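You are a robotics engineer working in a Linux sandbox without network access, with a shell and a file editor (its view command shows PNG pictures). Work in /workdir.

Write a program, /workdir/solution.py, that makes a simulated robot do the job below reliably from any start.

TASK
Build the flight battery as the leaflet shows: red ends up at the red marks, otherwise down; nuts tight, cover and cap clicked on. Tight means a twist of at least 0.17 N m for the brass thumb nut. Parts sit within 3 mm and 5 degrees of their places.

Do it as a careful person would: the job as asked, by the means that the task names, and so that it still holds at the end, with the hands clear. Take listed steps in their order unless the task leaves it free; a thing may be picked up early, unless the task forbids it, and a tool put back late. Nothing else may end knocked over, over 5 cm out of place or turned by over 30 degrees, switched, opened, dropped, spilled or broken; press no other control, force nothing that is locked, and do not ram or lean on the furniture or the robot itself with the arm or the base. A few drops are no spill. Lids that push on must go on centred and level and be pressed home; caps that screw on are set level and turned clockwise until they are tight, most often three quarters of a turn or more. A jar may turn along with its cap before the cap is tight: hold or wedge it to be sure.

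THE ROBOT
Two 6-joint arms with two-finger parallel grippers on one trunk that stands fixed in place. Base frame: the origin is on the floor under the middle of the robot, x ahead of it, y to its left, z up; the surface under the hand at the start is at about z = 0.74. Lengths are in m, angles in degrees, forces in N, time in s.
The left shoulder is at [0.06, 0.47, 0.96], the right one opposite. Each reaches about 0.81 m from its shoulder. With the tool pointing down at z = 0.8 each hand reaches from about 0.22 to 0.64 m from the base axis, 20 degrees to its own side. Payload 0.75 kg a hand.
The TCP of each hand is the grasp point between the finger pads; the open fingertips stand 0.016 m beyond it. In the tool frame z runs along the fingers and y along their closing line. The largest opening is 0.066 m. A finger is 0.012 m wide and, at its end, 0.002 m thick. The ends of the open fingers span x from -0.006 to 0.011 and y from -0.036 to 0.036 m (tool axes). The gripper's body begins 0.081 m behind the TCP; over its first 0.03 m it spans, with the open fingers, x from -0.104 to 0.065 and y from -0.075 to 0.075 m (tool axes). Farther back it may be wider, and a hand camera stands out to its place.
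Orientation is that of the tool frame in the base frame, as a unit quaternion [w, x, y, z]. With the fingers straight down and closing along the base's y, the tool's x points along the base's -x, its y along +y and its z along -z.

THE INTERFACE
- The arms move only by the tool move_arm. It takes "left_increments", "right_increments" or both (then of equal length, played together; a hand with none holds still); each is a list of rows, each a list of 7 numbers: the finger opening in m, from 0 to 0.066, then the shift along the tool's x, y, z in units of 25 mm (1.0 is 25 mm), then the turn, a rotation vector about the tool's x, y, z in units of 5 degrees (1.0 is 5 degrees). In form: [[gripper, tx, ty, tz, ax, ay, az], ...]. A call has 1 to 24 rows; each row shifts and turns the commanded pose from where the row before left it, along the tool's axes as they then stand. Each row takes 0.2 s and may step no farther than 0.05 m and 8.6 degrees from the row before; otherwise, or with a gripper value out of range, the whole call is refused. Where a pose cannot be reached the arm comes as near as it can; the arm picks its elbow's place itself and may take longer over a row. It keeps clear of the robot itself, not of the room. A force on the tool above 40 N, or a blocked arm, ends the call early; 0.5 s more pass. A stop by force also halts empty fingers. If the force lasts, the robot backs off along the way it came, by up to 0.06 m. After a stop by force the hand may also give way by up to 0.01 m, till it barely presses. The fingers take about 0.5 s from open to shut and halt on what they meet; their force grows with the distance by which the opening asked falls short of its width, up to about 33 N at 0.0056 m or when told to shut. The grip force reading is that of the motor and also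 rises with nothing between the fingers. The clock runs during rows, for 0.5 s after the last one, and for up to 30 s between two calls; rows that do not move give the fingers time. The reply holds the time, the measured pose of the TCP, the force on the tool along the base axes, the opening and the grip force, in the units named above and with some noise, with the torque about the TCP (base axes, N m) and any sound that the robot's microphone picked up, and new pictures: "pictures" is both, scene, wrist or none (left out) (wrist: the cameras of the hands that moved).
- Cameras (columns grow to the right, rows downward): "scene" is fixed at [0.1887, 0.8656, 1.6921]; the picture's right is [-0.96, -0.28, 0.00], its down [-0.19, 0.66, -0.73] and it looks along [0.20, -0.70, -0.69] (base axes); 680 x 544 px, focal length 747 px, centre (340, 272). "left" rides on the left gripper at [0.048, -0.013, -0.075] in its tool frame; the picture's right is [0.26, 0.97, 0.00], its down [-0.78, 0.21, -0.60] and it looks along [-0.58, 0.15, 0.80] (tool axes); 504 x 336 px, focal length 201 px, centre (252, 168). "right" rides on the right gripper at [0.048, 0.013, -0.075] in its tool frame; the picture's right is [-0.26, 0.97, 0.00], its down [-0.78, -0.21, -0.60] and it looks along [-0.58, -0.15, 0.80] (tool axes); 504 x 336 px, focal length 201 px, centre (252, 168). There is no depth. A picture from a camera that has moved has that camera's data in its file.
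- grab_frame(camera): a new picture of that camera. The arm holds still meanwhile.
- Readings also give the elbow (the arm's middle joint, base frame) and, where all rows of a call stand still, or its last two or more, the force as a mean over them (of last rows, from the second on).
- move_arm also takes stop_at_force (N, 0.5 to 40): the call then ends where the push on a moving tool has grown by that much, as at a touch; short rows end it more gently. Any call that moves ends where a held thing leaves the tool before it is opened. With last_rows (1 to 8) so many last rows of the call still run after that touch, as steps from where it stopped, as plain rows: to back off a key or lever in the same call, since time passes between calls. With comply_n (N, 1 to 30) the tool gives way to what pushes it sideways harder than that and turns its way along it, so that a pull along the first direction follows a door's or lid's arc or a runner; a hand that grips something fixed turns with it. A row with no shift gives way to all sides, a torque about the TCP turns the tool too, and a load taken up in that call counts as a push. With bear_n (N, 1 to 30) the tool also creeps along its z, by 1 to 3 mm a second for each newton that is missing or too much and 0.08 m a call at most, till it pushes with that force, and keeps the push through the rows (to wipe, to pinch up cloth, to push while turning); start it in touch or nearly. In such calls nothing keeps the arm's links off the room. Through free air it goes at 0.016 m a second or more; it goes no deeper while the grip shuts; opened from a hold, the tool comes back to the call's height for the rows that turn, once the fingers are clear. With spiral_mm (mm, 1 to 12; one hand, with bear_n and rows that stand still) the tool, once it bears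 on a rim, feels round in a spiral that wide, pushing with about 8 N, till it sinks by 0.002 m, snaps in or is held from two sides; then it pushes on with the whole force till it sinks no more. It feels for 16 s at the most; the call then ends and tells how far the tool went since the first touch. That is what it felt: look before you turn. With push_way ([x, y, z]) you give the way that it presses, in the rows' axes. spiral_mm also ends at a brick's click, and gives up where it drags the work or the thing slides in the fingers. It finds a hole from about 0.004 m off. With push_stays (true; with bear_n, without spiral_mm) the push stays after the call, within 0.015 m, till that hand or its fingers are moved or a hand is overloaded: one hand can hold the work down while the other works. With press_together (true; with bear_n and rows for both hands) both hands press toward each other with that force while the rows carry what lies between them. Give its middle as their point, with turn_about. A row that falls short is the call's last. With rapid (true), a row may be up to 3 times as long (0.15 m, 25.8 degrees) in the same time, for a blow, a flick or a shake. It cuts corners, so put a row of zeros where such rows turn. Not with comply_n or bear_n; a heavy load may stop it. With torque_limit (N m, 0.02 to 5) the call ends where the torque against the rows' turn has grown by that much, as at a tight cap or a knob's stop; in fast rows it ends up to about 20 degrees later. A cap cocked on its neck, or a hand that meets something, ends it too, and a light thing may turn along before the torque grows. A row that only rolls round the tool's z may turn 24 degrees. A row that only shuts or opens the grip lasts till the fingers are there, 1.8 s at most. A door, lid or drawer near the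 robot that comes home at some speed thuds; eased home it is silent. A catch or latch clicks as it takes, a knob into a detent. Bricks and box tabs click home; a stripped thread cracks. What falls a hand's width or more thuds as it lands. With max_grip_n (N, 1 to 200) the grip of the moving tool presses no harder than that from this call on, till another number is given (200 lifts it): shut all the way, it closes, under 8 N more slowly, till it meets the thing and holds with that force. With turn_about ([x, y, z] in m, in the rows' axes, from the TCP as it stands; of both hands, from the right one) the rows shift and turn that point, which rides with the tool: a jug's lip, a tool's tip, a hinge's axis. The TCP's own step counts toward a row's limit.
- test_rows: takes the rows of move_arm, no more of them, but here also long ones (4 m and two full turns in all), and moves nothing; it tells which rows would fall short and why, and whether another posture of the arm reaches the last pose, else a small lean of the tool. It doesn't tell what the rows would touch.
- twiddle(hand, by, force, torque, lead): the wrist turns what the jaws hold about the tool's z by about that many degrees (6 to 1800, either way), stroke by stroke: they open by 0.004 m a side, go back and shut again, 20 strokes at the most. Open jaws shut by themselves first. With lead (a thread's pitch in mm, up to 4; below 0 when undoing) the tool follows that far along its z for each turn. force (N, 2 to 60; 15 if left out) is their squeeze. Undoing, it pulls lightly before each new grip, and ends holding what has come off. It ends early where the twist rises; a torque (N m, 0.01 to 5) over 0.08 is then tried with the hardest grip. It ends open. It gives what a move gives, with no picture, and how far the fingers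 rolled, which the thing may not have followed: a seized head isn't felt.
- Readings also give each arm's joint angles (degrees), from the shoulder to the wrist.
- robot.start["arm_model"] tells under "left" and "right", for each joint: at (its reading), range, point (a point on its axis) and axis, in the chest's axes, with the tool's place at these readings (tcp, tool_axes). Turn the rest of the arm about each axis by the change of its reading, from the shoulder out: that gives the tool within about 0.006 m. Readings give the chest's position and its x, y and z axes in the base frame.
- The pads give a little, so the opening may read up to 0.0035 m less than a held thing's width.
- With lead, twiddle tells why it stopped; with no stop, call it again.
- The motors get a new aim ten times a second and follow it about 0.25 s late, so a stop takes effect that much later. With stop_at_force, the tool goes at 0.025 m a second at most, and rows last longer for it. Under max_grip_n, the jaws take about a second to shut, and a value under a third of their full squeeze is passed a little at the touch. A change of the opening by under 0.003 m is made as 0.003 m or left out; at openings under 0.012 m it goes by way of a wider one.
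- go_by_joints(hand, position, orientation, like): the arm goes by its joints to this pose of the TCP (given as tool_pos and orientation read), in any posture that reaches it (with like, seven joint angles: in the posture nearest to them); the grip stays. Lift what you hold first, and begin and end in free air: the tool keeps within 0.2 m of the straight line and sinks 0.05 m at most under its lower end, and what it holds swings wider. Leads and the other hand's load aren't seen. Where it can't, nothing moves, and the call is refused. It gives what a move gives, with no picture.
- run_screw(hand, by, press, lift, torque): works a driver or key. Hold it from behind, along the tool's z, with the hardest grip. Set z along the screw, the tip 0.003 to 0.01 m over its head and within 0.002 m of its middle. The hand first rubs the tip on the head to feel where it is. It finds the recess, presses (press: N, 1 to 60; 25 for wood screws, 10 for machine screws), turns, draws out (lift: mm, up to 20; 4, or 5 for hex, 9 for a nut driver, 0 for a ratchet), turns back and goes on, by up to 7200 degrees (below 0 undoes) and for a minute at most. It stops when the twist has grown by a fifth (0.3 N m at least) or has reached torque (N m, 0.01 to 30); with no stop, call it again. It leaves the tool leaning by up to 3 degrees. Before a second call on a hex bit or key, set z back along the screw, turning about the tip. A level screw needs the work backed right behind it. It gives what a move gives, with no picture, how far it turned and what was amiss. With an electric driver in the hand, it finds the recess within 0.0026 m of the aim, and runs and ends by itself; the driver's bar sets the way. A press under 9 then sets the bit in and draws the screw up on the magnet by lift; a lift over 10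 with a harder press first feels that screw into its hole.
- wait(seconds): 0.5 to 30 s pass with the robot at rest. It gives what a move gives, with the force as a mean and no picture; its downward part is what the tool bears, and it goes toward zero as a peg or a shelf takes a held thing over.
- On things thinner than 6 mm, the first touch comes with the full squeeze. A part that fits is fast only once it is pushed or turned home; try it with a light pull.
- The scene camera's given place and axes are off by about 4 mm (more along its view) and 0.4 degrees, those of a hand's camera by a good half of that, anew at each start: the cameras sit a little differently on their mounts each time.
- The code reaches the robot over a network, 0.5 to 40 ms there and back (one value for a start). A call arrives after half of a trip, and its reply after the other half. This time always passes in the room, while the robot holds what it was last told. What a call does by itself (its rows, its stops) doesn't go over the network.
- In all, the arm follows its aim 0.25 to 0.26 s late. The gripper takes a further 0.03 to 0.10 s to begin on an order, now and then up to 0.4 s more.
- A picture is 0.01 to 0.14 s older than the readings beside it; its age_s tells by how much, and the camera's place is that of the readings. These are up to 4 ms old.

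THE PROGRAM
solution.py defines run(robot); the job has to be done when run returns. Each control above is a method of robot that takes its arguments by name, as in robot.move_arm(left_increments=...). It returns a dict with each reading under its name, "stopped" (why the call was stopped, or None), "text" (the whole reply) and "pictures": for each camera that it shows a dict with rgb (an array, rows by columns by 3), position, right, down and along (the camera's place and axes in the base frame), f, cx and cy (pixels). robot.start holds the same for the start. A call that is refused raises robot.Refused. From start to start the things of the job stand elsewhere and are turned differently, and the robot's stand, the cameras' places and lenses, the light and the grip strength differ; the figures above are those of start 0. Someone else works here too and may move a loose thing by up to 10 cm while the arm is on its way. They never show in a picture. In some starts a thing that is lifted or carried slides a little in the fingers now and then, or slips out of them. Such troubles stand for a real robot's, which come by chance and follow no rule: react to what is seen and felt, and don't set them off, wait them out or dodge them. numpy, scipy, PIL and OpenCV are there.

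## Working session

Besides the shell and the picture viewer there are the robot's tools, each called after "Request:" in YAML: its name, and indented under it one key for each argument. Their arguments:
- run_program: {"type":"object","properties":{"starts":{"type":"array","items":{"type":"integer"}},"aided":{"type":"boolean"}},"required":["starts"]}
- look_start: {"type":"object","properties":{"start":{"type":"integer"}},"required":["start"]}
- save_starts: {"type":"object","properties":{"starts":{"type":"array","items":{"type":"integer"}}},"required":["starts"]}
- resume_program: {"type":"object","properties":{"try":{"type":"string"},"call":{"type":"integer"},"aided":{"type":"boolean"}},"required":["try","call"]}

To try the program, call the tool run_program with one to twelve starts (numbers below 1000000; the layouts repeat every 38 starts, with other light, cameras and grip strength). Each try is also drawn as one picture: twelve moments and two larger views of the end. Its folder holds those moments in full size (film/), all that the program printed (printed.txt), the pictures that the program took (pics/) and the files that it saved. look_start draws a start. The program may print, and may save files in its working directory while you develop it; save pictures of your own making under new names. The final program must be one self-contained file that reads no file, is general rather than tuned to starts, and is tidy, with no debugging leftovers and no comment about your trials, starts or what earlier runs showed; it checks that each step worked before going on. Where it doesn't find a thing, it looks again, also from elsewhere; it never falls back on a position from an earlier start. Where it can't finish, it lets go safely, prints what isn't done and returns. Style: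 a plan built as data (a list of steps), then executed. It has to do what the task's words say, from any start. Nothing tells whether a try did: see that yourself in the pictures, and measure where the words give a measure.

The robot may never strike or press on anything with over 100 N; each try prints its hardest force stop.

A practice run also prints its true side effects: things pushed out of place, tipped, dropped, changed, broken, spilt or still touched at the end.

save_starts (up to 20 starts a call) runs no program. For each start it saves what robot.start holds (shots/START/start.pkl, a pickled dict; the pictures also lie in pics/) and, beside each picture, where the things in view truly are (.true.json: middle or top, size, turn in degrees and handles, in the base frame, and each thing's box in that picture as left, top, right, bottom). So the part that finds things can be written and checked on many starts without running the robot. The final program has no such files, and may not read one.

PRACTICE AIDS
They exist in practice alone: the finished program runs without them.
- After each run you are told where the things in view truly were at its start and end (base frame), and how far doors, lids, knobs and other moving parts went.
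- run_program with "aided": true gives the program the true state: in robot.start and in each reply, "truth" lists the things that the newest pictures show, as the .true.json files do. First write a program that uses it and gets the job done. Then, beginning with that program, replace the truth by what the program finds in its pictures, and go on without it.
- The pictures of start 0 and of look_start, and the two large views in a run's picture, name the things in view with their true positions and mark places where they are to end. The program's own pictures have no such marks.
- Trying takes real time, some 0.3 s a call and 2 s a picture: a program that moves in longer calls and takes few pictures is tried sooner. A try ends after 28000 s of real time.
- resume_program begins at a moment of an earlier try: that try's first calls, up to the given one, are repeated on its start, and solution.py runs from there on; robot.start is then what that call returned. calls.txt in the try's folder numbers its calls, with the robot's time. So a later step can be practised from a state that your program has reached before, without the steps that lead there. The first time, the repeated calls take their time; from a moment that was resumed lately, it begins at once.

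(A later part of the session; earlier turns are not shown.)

```bash
cd /workdir && cat src/f_motion.py src/g_look.py
```

```text
# -------------------------------------------------------------------- motion

class Trouble(Exception):
    """A step did not go as planned."""


def line(arm, start, goal, pace):
    """Joint readings along a straight move of the tool, in steps of pace millimetres."""
    twist = twist_between(start, goal)
    count = int(max(norm(twist[:3]) / pace, deg(norm(twist[3:])) / min(pace, 6))) + 1
    return [arm.joints_for(nudged(start, twist * k / count)) for k in range(1, count + 1)]


def sweep(start, goal):
    """Joint readings along an even move of all joints."""
    count = int(max(np.abs(goal - start) / rad([2.5, 2.5, 3, 7, 6, 8]))) + 1
    return list(np.linspace(start, goal, count + 1)[1:])


def ease(arm, T):
    """How comfortably an arm reaches a pose: 1 at ease, below 0 not at all."""
    q = arm.joints_for(T)
    return min(1.0, (arm.spare(q) - 2) / 13, (deg(q[2]) - 24) / 20, (deg(q[4]) - 12) / 15, (165 - abs(deg(q[3]))) / 50)


class Mover:
    """Moves the arms by the estimate of where they truly are."""

    def __init__(self, robot):
        self.robot = robot
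        self.left, self.right = self.arms = [Arm(side, robot.start) for side in ("left", "right")]
        self.world = World(self.arms)

    def other(self, arm):
        return self.right if arm is self.left else self.left

    def call(self, control, **arguments):
        reply = getattr(self.robot, control)(**arguments)
        for arm in self.arms:
            before = arm.T
            arm.read(reply)
            twist = twist_between(before, arm.T)
            self.world.drift(arm, 0.5 + norm(twist[:3]) + 150 * norm(twist[3:]))
        if reply.get("heard") or reply["stopped"]: self.note("HEARD", reply.get("heard"), reply["stopped"])
        return reply

    def command(self, arm, aims, rest=1, **options):
        """Plays joint commands as rows. Gives the last reply."""
        rows = []
        for aim in aims:
            before = arm.chain(arm.aim)[0]
            twist = twist_between(before, arm.chain(aim)[0])
            count = int(max(norm(twist[:3]) / 42, deg(norm(twist[3:])) / 8)) + 1
            for q in np.linspace(arm.aim, aim, count + 1)[1:]:
                after = arm.chain(q)[0]
                step, before = inverse(before) @ after, after
                rows.append(np.r_[arm.asked / 1000, step[:3, 3] / 25, deg(turn_of(step[:3, :3])) / 5].tolist())
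            arm.aim = aim
        rows += [[arm.asked / 1000] + [0.0] * 6] * rest
        for part in np.array_split(rows, (len(rows) + 23) // 24):
            reply = self.call("move_arm", **{arm.side + "_increments": part.tolist()}, **options)
            arm.stale += 1
            if "out of reach" in reply["text"]:
                reply["stopped"] = f"the {arm.side} hand falls short"
            if reply["stopped"]:
                arm.aim, arm.stale = arm.neutral(arm.q)[0], np.inf
                break
        if arm.held and arm.opening < 6:
            thing = arm.held
            self.world.forget(thing)
            raise Trouble(f"the {thing.kind} slipped out of the fingers")
        return reply

    def relax(self, arm):
        """Sets the command anew, to where the arm stands at rest; for free air only."""
        aim = arm.neutral(arm.q)[0]
        T = arm.chain(aim)[0]
        x, y, z, w = Rotation.from_matrix(T[:3, :3]).as_quat()
        like = np.insert(deg(arm.q) * np.array([-arm.sign, 1, 1, -arm.sign, 1, -arm.sign]), 2, 0)
        with contextlib.suppress(self.robot.Refused):
            self.call("go_by_joints", hand=arm.side, position=(T[:3, 3] / 1000).tolist(), orientation=[w, x, y, z],
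                      like=like.tolist())
            arm.aim, arm.stale = aim, 0

    def follow(self, arm, path, **options):
        """Takes the joints through these readings; each command leads its joint by that joint's friction."""
        aims, aim, anchor = [], arm.aim, arm.q
        for q in path:
            still, play = arm.neutral(q)
            moves = np.abs(q - anchor) > 0.12 * play
            aim = np.where(moves, still + np.sign(q - anchor) * play, aim)
            anchor = np.where(moves, q, anchor)
            aims.append(aim)
        return self.command(arm, aims, **options)

    def jog(self, arm, change):
        """Moves joints by small angles, taking up whatever play they have left in that direction."""
        still, play = arm.neutral(arm.q)
        way = np.sign(change)
        taken = np.clip(0.75 * play - way * (arm.aim - still), 0, 1.5 * play)
        return self.command(arm, [arm.aim + way * taken + change * share for share in (0.5, 1)])

    def glide(self, arm, goal, pace=8.0, **options):
        reply = self.follow(arm, line(arm, arm.T, goal, pace), **options)
        if reply["stopped"] and not options:
            raise Trouble(reply["stopped"])
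        return reply

    def settle(self, arm, goal, point, allowed, above=False, tries=4):
        """Trims the tool's pose with the lightest joints that will do. Tells whether it got there.

        The errors that are allowed are those at a point (tool axes). With above, the tool stays
        over the goal, such that a move of the shoulder alone will take it there.
        """
        for attempt in range(tries + 1):
            here = apply(arm.T, point)
            error = np.r_[apply(goal, point) - here, twist_between(arm.T, goal)[3:]]
            J = full = arm.jacobian(here)
            self.note("settle", attempt, error[2], end=" ")
            if above:
                error, J = error - J[:, 1] * error[2] / J[2, 1], J - np.outer(J[:, 1], J[2] / J[2, 1])
            self.note(np.r_[error[:3], deg(error[3:])])
            error, J = error / allowed, J / allowed[:, None]
            if np.abs(error).max() < 1 or attempt == tries or arm.strain > 20:
                return np.abs(error).max() < 1
            for joints in ([3, 4, 5], [2, 3, 4, 5], [0, 3, 4, 5], [0, 2, 3, 4, 5], [0, 1, 2, 3, 4, 5]):
                change = np.zeros(6)
                change[joints] = np.linalg.lstsq(J[:, joints], error, rcond=1e-6)[0]
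                if np.abs(error - J @ change).max() < 0.7:
                    break
            if above:
                change[1] = -(full[2] @ change) / full[2, 1] * (abs(full[2] @ change) > 4)
            self.jog(arm, 0.85 * change)

    def dip(self, arm, drop, pace=3.0, **options):
        """Lowers (or raises) the tool by the shoulder alone, which leaves the other joints as they are trimmed."""
        angle = -drop / arm.jacobian(arm.T[:3, 3])[2, 1]
        steps = np.linspace(0, angle, int(abs(drop) / pace) + 2)[1:]
        return self.follow(arm, [arm.q + np.eye(6)[1] * step for step in steps], **options)

    def press(self, arm, newtons):
        """Pushes straight down with the fingertips, harder and harder till it clicks. Tells whether it did."""
        rest, clicked = arm.aim, False
        give = -arm.jacobian(apply(arm.T, PAD))[2] / 1000 / STIFFNESS
        for force in np.linspace(0, newtons, 6)[1:]:
            reply = self.command(arm, list(np.linspace(arm.aim, rest + force * give, 4)[1:]))
            self.note("press", force, arm.T[:3, 3], arm.force, deg(arm.q - rest), {k: v for k, v in reply.items() if not k.startswith(('left', 'right', 'chest', 'time', 'text', 'pic', 'truth'))}, [x for x in reply['text'].split('\n') if not x.startswith(('left', 'right', 'chest', 'time'))])
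            clicked = any(sound in reply.get("heard", "") for sound in ("snap", "click"))
            if clicked or reply["stopped"]:
                break
        self.command(arm, list(np.linspace(arm.aim, arm.neutral(arm.q)[0], 5)[1:]))
        return clicked

    def note(self, *words, **k):
        pass

    def set_grip(self, arm, opening, **options):
        arm.asked = float(np.clip(opening, 0, 66))
        return self.command(arm, [], rest=2, **options)

    def room(self, arm, T, opening=None, without=(), enough=15.0):
        """Room around the hand, and what it holds, if the tool stood at T."""
        shape = arm.shape if opening is None else hand_shape(round(opening))
        bodies = [Body("hand", shape, T)] + [Body(t.kind, t.shape, T @ t.rest) for t in [arm.held] if t]
        others = self.world.bodies(arm, arm.held, *without)
        return min(min(clearance(b, others, enough), lowest(b) - TABLE + 4) for b in bodies)

    def raised(self, arm, T, height):
        """T, swung up about the shoulder till the hand and its load are over this height."""
        low = min([lowest(Body("hand", arm.shape, T))] + [lowest(Body(t.kind, t.shape, T @ t.rest)) for t in [arm.held] if t])
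        out = apply(T, (0, 0, -HAND)) - arm.shoulder
        up = out[2] + max(height - low, 0)
        reach = min(norm(out[:2]), np.sqrt(max(max(norm(out), 585) ** 2 - up ** 2, 1e4)))
        return shifted(T, np.r_[unit(out[:2]) * reach, up] - out)

    def route(self, arm, goal):
        """Joint readings that lead up, over the things in the way and down to a pose; None if there are none."""
        def free(path, start, need):
            halves = [(a + b) / 2 for a, b in zip([start] + path, path)]
            return all(self.room(arm, arm.tool_at(q), enough=20) >= need for q in path[::-1] + halves)

        def within(path):
            return list(np.clip(path, LOWEST + rad(1.5), HIGHEST - rad(1.5)))

        if arm.spare(arm.joints_for(goal)) < -2:
            return None
        rooms, routes = [self.room(arm, T, enough=22) - 1.5 for T in (arm.T, goal)], []
        for height, tuck in itertools.product((0, 785, 815, 845, 880, 915, 960), (0, 1)):
            ends = [self.raised(arm, T, height) for T in (arm.T, goal)]
            first, last = within([arm.joints_for(T) for T in ends])
            middle = (first + last) / 2 + tuck * rad([0, -16, 26, 0, -8, 0])
            legs = line(arm, arm.T, ends[0], 22), sweep(first, middle) + sweep(middle, last), line(arm, ends[1], goal, 18)
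            routes.append((sum(map(len, legs)) + 6 * tuck, first, last, [within(leg) for leg in legs]))
        for margin in (18, 11):
            for _, first, last, (up, over, down) in sorted(routes, key=lambda route: route[0]):
                if (free([first] + over, first, margin) and free(up, arm.q, min(rooms[0], 11))
                        and free(down, last, min(rooms[1], 11))):
                    return up + over + down
        return None

    def travel(self, arm, goal, aside=True):
        """Goes to a pose through free air. With aside, the other hand is sent off if it is in the way."""
        if arm.stale > 20 and self.room(arm, arm.T) > 8:
            self.relax(arm)
        path = None if self.crowded(arm, [goal]) else self.route(arm, goal)
        if path is None and aside:
            self.park(self.other(arm))
            path = self.route(arm, goal)
        if path is None:
            raise Trouble(f"no free way for the {arm.side} hand")
        reply = self.follow(arm, path)
        if reply["stopped"]:
            raise Trouble(reply["stopped"])

    def crowded(self, arm, poses):
        """Whether the other hand is too near at any of these poses."""
        return any(clearance(Body("hand", arm.shape, T), [self.other(arm)], 20) < 20 for T in poses)

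    def park(self, arm):
        home = pose((330, 330 * arm.sign, 980), leaning(-27 * arm.sign, 5))
        if norm(twist_between(arm.T, home)[:3]) > 40:
            self.travel(arm, home, aside=False)


# ------------------------------------------------------------------- looking

NEEDED = {"base": 1, "rack": 1, "cell": 8, "cover": 1, "board": 1, "frame": 1, "link": 4, "nut": 2, "cap": 1}
LOOSE = ("cover", "board", "frame", "link", "nut", "cap")
TALL = ("base", "rack", "cell", "cover", "leaflet")


def bearing(arm, point):
    return deg(np.arctan2(point[1] - arm.shoulder[1], point[0] - arm.shoulder[0]))


def aimed(arm, point, distance, axes, ahead=20.0):
    """Tool pose with these axes whose camera has the point at this distance, clear of the fingers."""
    eye = arm.lens[:3, 3]
    return pose(point - axes @ (eye + unit(np.array([ahead, 0, 30]) - eye) * distance), axes)


class Watcher(Mover):
    """Takes pictures and finds the parts."""

    def picture(self, arm):
        shot = self.robot.grab_frame(camera=arm.side)["pictures"][arm.side]
        arm.view = self.world.view(arm, shot)
        return arm.view

    def behold(self, arm, point, distance, roll=0.0, floor=0.0):
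        """Brings a hand's camera to where it looks down on a point, and takes a picture."""
        self.open(arm)
        options = []
        for lean, swing, more in itertools.product((0, 10, 20, 30, 40), (0, -20, 20), (0, 40, 80)):
            T = aimed(arm, point, distance + more, leaning(bearing(arm, point) + swing, lean, roll))
            if ease(arm, T) > 0.2 and T[2, 3] > floor:
                options.append((lean / 10 + abs(swing) / 15 + more / 25 - 2 * ease(arm, T), T))
        for _, T in sorted(options, key=lambda option: option[0]):
            if self.room(arm, T, without=[self.other(arm)], enough=25) >= 25:
                self.travel(arm, T)
                return self.picture(arm)
        raise Trouble("no place to look from")

    def scan(self, view):
        """Learns from the known things in a picture and adds the missing ones that it shows."""
        world = self.world
        for thing in list(world.things):
            others = world.bodies(thing)
            bare = view.bare(thing, others) if norm(thing.T[:3, 3] - view.eye) < 430 else 0
            if bare > 0.5 and world.sight(view, thing, 0.7) is False:
                if bare > 0.85 and thing.kind in LOOSE and not thing.placed and view.likeness(thing, others) < 0.4:
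                    self.note("forget", thing.kind, thing.T[:3, 3])
                    world.forget(thing)
        for kind in self.missing():
            if kind == "base" or world.of("cell" if kind == "cell" else "base"):
                y = world.base.T[1, 3] if world.things else 0.0
                shape = rack_shape(SLOTS) if kind == "rack" else SHAPES[kind]
                for probe, stance in world.spot(view, kind, ((270, 800), (y - 410, y + 410)), shape):
                    if kind in self.missing() and norm(probe.T[:3, 3] - view.eye) < 430:
                        world.adopt(view, probe, stance)
        self.name_cells(view)
        if world.things:
            world.find_leaflet(view)

    def missing(self):
        return [kind for kind, count in NEEDED.items() if len(self.world.of(kind)) < count]

    def begin(self):
        """Finds the fingers in each hand's picture, and the base with each hand."""
        for arm in self.arms:
            arm.view = self.world.view(arm, self.robot.start["pictures"][arm.side])
            self.world.sight(arm.view, arm)
            arm.blind = cv2.dilate(arm.view.silhouette([arm]), np.ones((31, 31), np.uint8))
        for arm in self.arms[::-1]:
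            self.park(self.other(arm))
            for x, y in ((570, -20), (520, 50), (600, -90)):
                self.scan(self.behold(arm, np.array([x, y, TABLE]), 250, 0, 895))
                if self.world.things:
                    break
        if not self.world.things:
            raise Trouble("the base is not found")

    def read_marks(self):
        """Finds the holes of the base that have a red mark."""
        world, base, red = self.world, self.world.base, {}
        for distance, roll in ((190, 0), (210, 30), (210, -30), (240, 60), (240, -60)):
            view = self.behold(self.right, apply(base.T, BLOCK_TOP * Z), distance, roll, 870)
            for x, y in HOLES if world.sight(view, base, 0.5) else ():
                points = apply(base.T, [(np.sign(x) * 26.5, y + along, BLOCK_TOP + 0.3) for along in range(-5, 6)])
                way, pixels = points - view.eye, view.project(points)
                shown = view.inside(pixels) & (cast(world.bodies(), view.eye, unit(way))[0] > norm(way, axis=1) - 2)
                shown[shown] = self.right.blind[tuple(pixels[shown].astype(int).T[::-1])] == 0
                if shown.sum() > 4:
                    colour = np.median(view.sample(pixels[shown]), axis=0)
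                    red[x, y] = colour[0] > 1.4 * colour[1]
                    self.note("mark", x, y, colour)
            if len(red) == len(HOLES) and sum(red.values()) == len(HOLES) / 2:
                self.marked = [hole for hole in HOLES if red[hole]]
                base.shape = base_shape(self.marked)
                return
        raise Trouble("the red marks cannot be made out")

    def stands(self, arm):
        """Poses from which a hand can look the table over."""
        places = itertools.product(range(300, 760, 45), range(-480, 481, 60), (860, 900))
        poses = [pose(p, leaning(bearing(arm, p), lean, roll)) for p in places
                 for lean, roll in itertools.product((0, 18, 36), (-60, -30, 0, 30, 60)) if arm.sign * p[1] > -70]
        return [T for T in poses if ease(arm, T) > 0.3]

    def shown(self, arm, T, points, screens=()):
        """Which points a hand at T has in its picture, near enough to make a small part out."""
        view = copy.copy(arm.view)
        view.T = T @ arm.lens
        way, pixels = points - view.eye, view.project(points)
        shown = view.inside(pixels, 25) & (-way[:, 2] > 0.0026 * (way ** 2).sum(1))
        shown[shown] = arm.blind[tuple(pixels[shown].astype(int).T[::-1])] == 0
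        shown[shown] = cast(screens, view.eye, unit(way[shown]))[0] > norm(way[shown], axis=1)
        return shown

    def search(self, kinds, near=None):
        """Looks, the most promising view first, till these kinds of parts are found. Tells whether they are."""
        middle = self.world.base.T[1, 3]
        points = np.array([(x, middle + y, TABLE + 6) for x in range(320, 770, 18) for y in range(-400, 401, 18)])
        chance = np.ones(len(points)) if near is None else 0.02 + np.exp(-0.5 * (norm(points - near, axis=1) / 70) ** 2)
        stands = [(arm, T, self.shown(arm, T, points)) for arm in self.arms for T in self.stands(arm)]
        for _ in range(26):
            if not set(kinds) & set(self.missing()):
                return True
            screens = [b for b in self.world.bodies() if b.kind.startswith(TALL)]
            for body in screens:
                chance[np.min([s.distance(apply(inverse(body.T), points)) for s in body.shape.solids], axis=0) < 15] = 0
            stands.sort(key=lambda stand: -chance @ stand[2])
            stands[:150] = [(arm, T, self.shown(arm, T, points, screens)) for arm, T, _ in stands[:150]]
            for arm, T, shown in sorted(stands[:150], key=lambda stand: -chance @ stand[2]):
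                floor = 850 if {"rack", "cover"}.isdisjoint(self.missing()) else 890
                if T[2, 3] > floor and self.room(arm, T, without=[self.other(arm)], enough=25) >= 25:
                    break
            chance[shown] *= 0.2
            with contextlib.suppress(Trouble):
                self.open(arm)
                self.make_way(arm)
                self.travel(arm, T)
                self.scan(self.picture(arm))
                self.note("look", arm.side, T[:3, 3], shown.sum(), self.missing())
        return not set(kinds) & set(self.missing())

    def open(self, arm):
        if arm.asked < 66 and not arm.held:
            self.set_grip(arm, 66)

    def make_way(self, arm):
        if self.other(arm).sign * self.other(arm).T[1, 3] < 150:
            self.park(self.other(arm))

    def end_up(self, view, cell):
        """The kind of a standing cell by the colour of its upper end, or None if the picture leaves that open."""
        seen, _, points = view.surface(cell, self.world.bodies(cell))
        band = seen[(points[:, 2] > 60) & (norm(points[:, :2], axis=1) > 6)]
        red, teal = np.sum(band[:, 0] > 1.5 * band[:, 1]), np.sum(band[:, 1] > 1.2 * band[:, 0])
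        self.note("ends", len(band), red, teal)
        if len(band) > 15 and red > 0.45 * len(band):
            return "cell, red up"
        return "cell, red down" if len(band) > 15 and red < 0.12 * len(band) and teal > 0.25 * len(band) else None

    def name_cells(self, view):
        """Tells new cells apart by their upper ends. One that lies flat counts as of the kind that is short."""
        world = self.world
        for cell in [t for t in world.things if t.kind == "cell"]:
            kind = self.end_up(view, cell)
            if kind and tilt_of(cell.T) > 45 and len(world.of(kind)) >= len(HOLES) / 2:
                kind = "cell, red down" if kind == "cell, red up" else "cell, red up"
                world.put(cell, cell.T @ pose(70 * Z, about(0, np.pi)), spread((2, 2, 0.2), (0.1, 0.1, 3)))
            cell.become(kind or "cell")
            if not (kind and world.sight(view, cell, 0.5)):
                world.things.remove(cell)
            self.note(cell.kind, view.share)

    def find_cells(self):
        """Looks for the missing cells in the slots of the rack, and then on the table."""
        world, rack = self.world, self.world.of("rack")[0]
        for attempt, roll in enumerate((0, 30, -30, 60, -60)):
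            view = self.behold(self.left, rack.T[:3, 3] + 40 * Z, 190 + 10 * attempt, roll, 860)
            if world.sight(view, rack):
                rack.shape = SHAPES["rack"]
                for T in (rack.T @ flat(x, y, 6) for x, y in SLOTS):
                    if all(norm((cell.T - T)[:2, 3]) > 15 for cell in world.of("cell")):
                        world.add("cell", T, spread((1.5, 1.5, 0.5), (0.5, 0.5, 1)))
                self.name_cells(view)
            if "cell" not in self.missing():
                return
        self.search(["cell"], world.last_seen.get("cell"))

    def post(self, observer, body, support, hands):
        """Puts the idle hand's camera where it sees a body over its support, out of the working hand's way.

        The first of the hands is the working one as it holds that body; the others are further poses of it.
        """
        self.open(observer)
        worker = self.other(observer)
        point = apply(body.T, body.shape.middle * (1, 1, 0))
        others = self.world.bodies(*self.arms, worker.held)
        across = unit(point - apply(hands[0].T, worker.lens[:3, 3]))
        stands = [(-ahead / 100, aimed(observer, point, distance, leaning(bearing(observer, point) + swing, lean), ahead))
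                  for swing, lean, ahead, distance in itertools.product(
                      range(-60, 61, 20), range(15, 66, 10), (27, -15, -45), (160, 190, 220, 260, 310))]
        options = []
        for cost, T in stands + [(-1.5, observer.T)]:
            ray = point - apply(T, observer.lens[:3, 3])
            if ease(observer, T) > 0.25 and -0.78 < unit(ray)[2] < -0.2:
                options.append((cost + norm(ray) / 60 + 3 * (unit(ray) @ across) ** 2 - ease(observer, T), T))
        view = copy.copy(observer.view)
        for least, (_, T) in itertools.product((0.6, 0.3), sorted(options, key=lambda option: option[0])):
            hand = Body("hand", observer.shape, T)
            view.T = T @ observer.lens
            if (lowest(hand) > TABLE + 35 and clearance(hand, hands + others, 22) >= 22
                    and view.bare(body, others + [hand, hands[0]]) > least and view.bare(support, [hand, hands[0], body]) > least - 0.15):
                self.note("post", T[:3, 3], view.eye, view.bare(body, others + [hand, hands[0]]), view.bare(support, [hand, hands[0], body]))
                with contextlib.suppress(Trouble):
                    return None if T is observer.T else self.travel(observer, T, aside=False)
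        self.park(observer)
```

```bash
cd /workdir && cat src/h_hand.py
```

```text
# ------------------------------------------------------ taking and placing

# Where a part is gripped: the places along its length (best first), the height of the fingertips, its width there,
# the opening on the way in, and the bearings that the tool may have in the part's axes.
Grip = collections.namedtuple("Grip", "places tip width opening bearings")
ANY = range(-180, 180, 12)
GRIPS = {
    "cell": Grip([0], 55, 21, 36, ANY),
    "frame": Grip([63], 6, 16, 30, ANY),
    "link": Grip([0], 6, 24.8, 37, (61.6, -118.4)),
    "board": Grip([0], 13.5, 18, 32, ANY),
    "nut": Grip([0], 5, 25, 40, ANY),
    "cover": Grip([-20, -30, -45, -60], 58, 58, 66, (90,)),
    "cap": Grip([0], 4, 24.5, 40, ANY),
}
FAIR = 0.06
ROUND = ("cell", "nut", "cap")
LEANS = (*range(10, 51, 5), 53, 55, 57, 59)


def holding(y, tip, azimuth, lean, skew=0.0):
    """Pose of the tool in the axes of a part, with the fingertips at this place and height."""
    R = leaning(azimuth, lean) @ about(0, rad(skew))
    return pose(np.array([0, y, tip + 6 * np.sin(rad(lean)) + 4 * np.cos(rad(lean))]) - R @ PAD, R)


class Handler(Watcher):
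    """Takes parts up and brings them over their places."""

    def merit(self, arm, T, opening, rise, *ignored):
        """How good a pose of the tool is for gripping or letting go: below 0 it will not do."""
        comfort = min(ease(arm, T), ease(arm, shifted(T, rise * Z)))
        if comfort < 0:
            return comfort - 1
        room = self.room(arm, T, opening, (*ignored, self.other(arm)), 6.0)
        return min(comfort, (room - 0.5) / 5) + 0.2 * comfort - 0.1 * abs(arm.joints_for(T)[3])

    def plan(self, arm, thing, start, target, rise):
        """The merit of the grip that suits both ends best, the tool in the part's axes, and the part at its target."""
        grip, options = GRIPS[family(thing)], []
        bare, hand = [Body(thing.kind, thing.shape, np.eye(4))], hand_shape(grip.opening)
        for y, lean in itertools.product(grip.places, LEANS):
            holds = [holding(y, grip.tip, azimuth, lean) for azimuth in grip.bearings]
            puts = [self.merit(arm, target @ G, grip.width + 7, rise, thing) for G in holds]
            if max(puts) < 0:
                continue
            takes = [self.merit(arm, start @ G, grip.opening, 35, thing) for G in holds]
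            k = np.argmax(takes if family(thing) in ROUND else np.minimum(takes, puts))
            j = np.argmax(puts) if family(thing) in ROUND else k
            if clearance(Body("hand", hand, holds[k]), bare) > 1:
                merit, cost = min(takes[k], puts[j]), lean / 100 + abs(y - grip.places[0]) / 35
                options.append((merit + 0.3 * (takes[k] + puts[j]) - cost + 9 * (merit > FAIR), merit,
                                holds[k], target @ holds[j] @ inverse(holds[k])))
        return max(options, key=lambda option: option[0], default=(0, -1, None, None))[1:]

    def confirm(self, arm, thing):
        """Makes sure by a new picture that a part still lies where it was seen."""
        view = self.picture(arm)
        for size in (2, 6, 0):
            if self.world.sight(view, thing, 0.55) is not False:
                break
            self.world.loosen(thing, spread((size, size, size / 3), (0.05, 0.05, size)))
        else:
            self.note("gone", thing.kind, arm.view.share, arm.view.surprise)
            self.world.forget(thing)
            raise Trouble(f"the {thing.kind} is not where it was")
        if family(thing) == "cell" and self.end_up(view, thing) not in (thing.kind, None):
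            thing.become(self.end_up(view, thing))
            raise Trouble("the cell stands the other way up")

    def straddle(self, arm, thing, hold):
        """Lowers the open fingers round a part where the pictures show it."""
        def goal(rise):
            return shifted(thing.T @ hold, rise * Z)

        top = apply(thing.T, thing.shape.points)[:, 2].max() - lowest(Body("hand", arm.shape, goal(0))) + 2
        if self.crowded(arm, [goal(0), goal(top + 30)]):
            self.park(self.other(arm))
        self.travel(arm, goal(top + 20))
        self.world.loosen(thing, spread((2, 2, 0.1), (0.05, 0.05, 3)))
        self.confirm(arm, thing)
        self.note("seen", arm.view.share, thing.T[:3, 3])
        for _ in range(3):
            self.glide(arm, goal(top + 6))
            self.confirm(arm, thing)
            self.settle(arm, goal(top - 4), PAD, spread((1.4, 1.4, 1), 3), above=True)
            self.dip(arm, (arm.T - goal(max(top - 9, 1)))[2, 3])
            self.note("dipped", (arm.T - goal(top))[:3, 3])
            if (arm.T - goal(max(top - 4, 4)))[2, 3] < 0:
                self.glide(arm, goal(0), 4)
                self.settle(arm, goal(0), PAD, spread((1.4, 1.4, 2), 3))
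                if (arm.T - goal(0))[2, 3] < 4:
                    return
        self.glide(arm, goal(top + 20))
        raise Trouble(f"the fingers do not get round the {thing.kind}")

    def take(self, arm, thing, hold, lift=25.0):
        """Grips a part and lifts it."""
        grip = GRIPS[family(thing)]
        self.set_grip(arm, grip.opening)
        self.straddle(arm, thing, hold)
        self.note("at grip", self.world.sight(self.picture(arm), thing), arm.view.share, twist_between(thing.T @ hold, arm.T))
        self.set_grip(arm, 0)
        self.note("shut", arm.opening, twist_between(thing.T @ hold, arm.T))
        if not -4.5 < arm.opening - grip.width < 3:
            self.set_grip(arm, grip.opening)
            self.glide(arm, shifted(arm.T, 30 * Z), 6)
            self.world.forget(thing)
            raise Trouble(f"the fingers missed the {thing.kind}")
        self.attach(arm, thing, apply(hold, PAD))
        self.glide(arm, shifted(arm.T, lift * Z), 6)

    def attach(self, arm, thing, spot):
        """The shut fingers centre a spot of a part between them, and square the part up."""
        T = inverse(arm.T) @ thing.T
        point = apply(T, spot)
        if thing.kind != "cover":
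            twist = np.cross(T[:3, 2], unit(T[:3, 2] * (1, 0, 1)))
        else:
            twist = np.cross(T[:3, 0], Y) * np.sign(T[1, 0])
        T = pose(point * (1, 0, 1), turn(twist)) @ pose(-point) @ T
        self.world.put(thing, T, spread((0.8, 0.5, 0.8), 1.5 + deg(np.abs(twist)) / 2), arm, point)
        arm.held = thing

    def watch(self, arm, marks, slide=0.0):
        """Finds the held part, which may have slid in the fingers, and the things that it is to fit."""
        world, thing = self.world, arm.held
        views = [self.picture(eye) for eye in (arm, self.other(arm))]
        for view, mark in itertools.product(views, marks):
            self.note("watch", view.arm.side, mark.kind, world.sight(view, mark), view.share, end="; ")
        for size in (slide, 2.5, 5):
            world.loosen(thing, spread((0.3 + size, 0.3, 0.3 + size), (0.6, 0.6 + 2 * size, 0.6)), PAD)
            before = thing.rest
            seen = [world.sight(view, thing, 0.55) for view in views]
            self.note(thing.kind, size, seen, *[v.share for v in views], twist_between(before, thing.rest)[:3], deg(twist_between(before, thing.rest)[3:]))
            if any(seen):
                return
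        raise Trouble(f"the {thing.kind} is not seen in the hand")

    def hover(self, arm, entry, point, marks, allowed):
        """Lines the held part up just over the pose at which it enters its place, entry(). Tells whether it got there."""
        thing = arm.held
        self.watch(arm, marks, 1.0)
        goal = entry() @ inverse(thing.rest)
        height = (arm.T - goal)[2, 3]
        if height > 14:
            self.follow(arm, [arm.over(shifted(goal, (h - 11) * Z), 11) for h in np.linspace(height, 11, 4)[1:]])
            self.watch(arm, marks)
        goal = entry() @ inverse(thing.rest)
        self.settle(arm, goal, apply(thing.rest, point), allowed, above=True)
        return (arm.T - goal)[2, 3] < 20

    def stir(self, arm, point, middle, radius, swing=0.0):
        """Takes a point of the tool round a level spiral with the wrist joints alone, and then to its middle.

        Meanwhile the tool swings to and fro about the upright by up to swing degrees.
        """
        here = apply(arm.T, point)
        J = arm.jacobian(here)[[0, 1, 5], 3:]
        angles = np.linspace(0, 4 * np.pi, 15)[1:]
        size = radius * np.minimum(1, 0.3 + angles / angles[-1])
        path = np.c_[size * np.cos(angles), size * np.sin(angles), rad(swing) * np.sin(angles / 2)]
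        changes = np.linalg.solve(J, (np.vstack([path, 0 * Z]) + (middle - here) * (1, 1, 0)).T).T
        return self.command(arm, [arm.aim + np.r_[0, 0, 0, change] for change in changes])

    def feel(self, arm, entry, point, depth, swing=0.0):
        """Lowers the held part lightly, and stirs it till its point has sunk that deep.

        Gives the number of tries that this took, or 0 if it has not sunk.
        """
        thing = arm.held

        def height():
            return (apply(thing.T, point) - apply(entry(), point))[2]

        self.dip(arm, height() + depth + 2.5)
        for tries, radius in enumerate((1.5, 2.5, 3.5, 0), 1):
            self.note("feel", apply(inverse(entry()) @ thing.T, point) - point, deg(twist_between(entry(), thing.T)[3:]))
            if height() < -depth:
                return tries
            if radius:
                self.stir(arm, apply(thing.rest, point), apply(entry(), point), radius / (1 + swing), swing * radius)
        return 0

    def insert(self, arm, entry, fit, marks):
        """Gets the held part into its place; where it stays on a rim, it is lifted and lined up anew."""
        thing, lead = arm.held, fit.points[0]

        def off():
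            return apply(thing.T, fit.points) - apply(entry(), fit.points)

        for _ in range(8):
            if not self.hover(arm, entry, lead, marks, fit.allowed):
                for rise in (off()[0, 2] + 6, 24):
                    self.glide(arm, shifted(entry() @ inverse(thing.rest), fit.aside + rise * Z), 4)
                continue
            tries = 1
            for stage in fit.stages:
                tries = tries and tries * self.feel(arm, entry, lead, *stage)
            if tries > 1 or tries and len(fit.points) > 1:
                self.watch(arm, marks, 1.0)
            self.note("depths", tries, off().ravel())
            if tries and off()[:, 2].max() < min(0.5 * off()[0, 2], -0.5) and norm(off()[:, :2], axis=1).max() < 5:
                return
            self.dip(arm, off()[0, 2] - 12)
        raise Trouble(f"the {thing.kind} does not go into its place")

    def lower(self, arm, target):
        """Takes the held part down to a pose in short steps, as far as it goes freely."""
        thing, stirred = arm.held, False
        goal = target @ inverse(thing.rest)
        for _ in range(16):
            left = (arm.T - goal)[2, 3]
            if left < 1.2:
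                break
            self.glide(arm, shifted(goal, max(left - 8, -1) * Z), 3)
            self.note("lower", apply(inverse(target), arm.held.T[:3, 3]), deg(twist_between(target, arm.held.T)[3:]))
            if left - (arm.T - goal)[2, 3] < 1:
                if stirred or left < 6:
                    break
                stirred = self.stir(arm, thing.rest[:3, 3], target[:3, 3], 2.0, 1.0)

    def let_go(self, arm, T, doubt):
        """Opens the fingers, and draws them up and away from the part, which is then taken to lie at T."""
        thing, arm.held = arm.held, None
        grip = GRIPS[family(thing)]
        self.set_grip(arm, grip.width + 9)
        self.world.put(thing, T, doubt)
        self.glide(arm, shifted(arm.T, 32 * Z), 6)

    def free_spots(self, arm, thing, hold):
        """Poses on the table, the nearest first, at which a hand can leave a part well clear of the others."""
        others, yaw = self.world.bodies(thing, *self.arms), yaw_of(thing.T)
        turns = range(-180, 180, 30) if family(thing) in ROUND else (0, -15, 15, -35, 35)
        for x, y in sorted(itertools.product(range(370, 620, 30), range(-360, 331, 30)), key=lambda p: norm(p - thing.T[:2, 3])):
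            for T in (flat(x, y, TABLE, yaw + more) for more in turns):
                if (ease(arm, T @ hold) > 0.4 and clearance(Body(thing.kind, thing.shape, T), others, 30) >= 30
                        and self.merit(arm, T @ hold, GRIPS[family(thing)].opening, 35, thing) > 0.4):
                    yield T
                    if family(thing) in ROUND:
                        break

    def set_down(self, arm, spot, height=20.0):
        """Leaves the held part on the table."""
        self.travel(arm, shifted(spot, height * Z) @ inverse(arm.held.rest))
        self.lower(arm, spot)
        self.let_go(arm, spot, spread((4, 4, 0.2), (0.1, 0.1, 6)))

    def any_grip(self, thing, *ignored):
        """The merit, the hand and the hold of the best grip that either hand has on a part where it lies."""
        grip = GRIPS[family(thing)]
        skews = range(-15, 16, 3) if thing.kind == "cover" else [0]
        options = [(self.merit(arm, thing.T @ G, grip.opening, 35, thing, *ignored), arm, G, abs(skew) / 10 + lean / 100)
                   for arm, lean, azimuth, skew in itertools.product(self.arms, LEANS, grip.bearings, skews)
                   for G in [holding(grip.places[-1], grip.tip, azimuth, lean, skew)]]
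        return max(options, key=lambda option: min(option[0], 0.5) - option[3] + 9 * (option[0] > 0.2))[:3]

    def shift(self, thing, suits):
        """Moves a part to the nearest free spot on the table that suits."""
        merit, arm, hold = self.any_grip(thing)
        self.note("fetch", thing.kind, arm.side, merit)
        spot = next(filter(suits, itertools.islice(self.free_spots(arm, thing, hold), 120)), None)
        if spot is None or merit < FAIR:
            raise Trouble(f"no grip suits the {thing.kind}")
        self.note("to", spot[:3, 3], yaw_of(spot))
        self.take(arm, thing, hold, 8)
        self.watch(arm, [], 1.0)
        self.set_down(arm, spot, 8)

    def uncover(self, thing):
        """Moves aside the loose part that keeps the hands from this one."""
        loose = [t for t in self.world.things if t.kind in LOOSE and not t.placed and t is not thing]
        for other in sorted(loose, key=lambda t: clearance(t, [thing], 200))[:3]:
            merit, _, hold = self.any_grip(thing, other)
            if merit > FAIR and self.any_grip(other)[0] > FAIR:
                hands = [Body("hand", hand_shape(66), shifted(thing.T @ hold, z * Z)) for z in (0, 50)]
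                return self.shift(other, lambda spot: clearance(Body(other.kind, other.shape, spot), hands, 25) >= 25)
```

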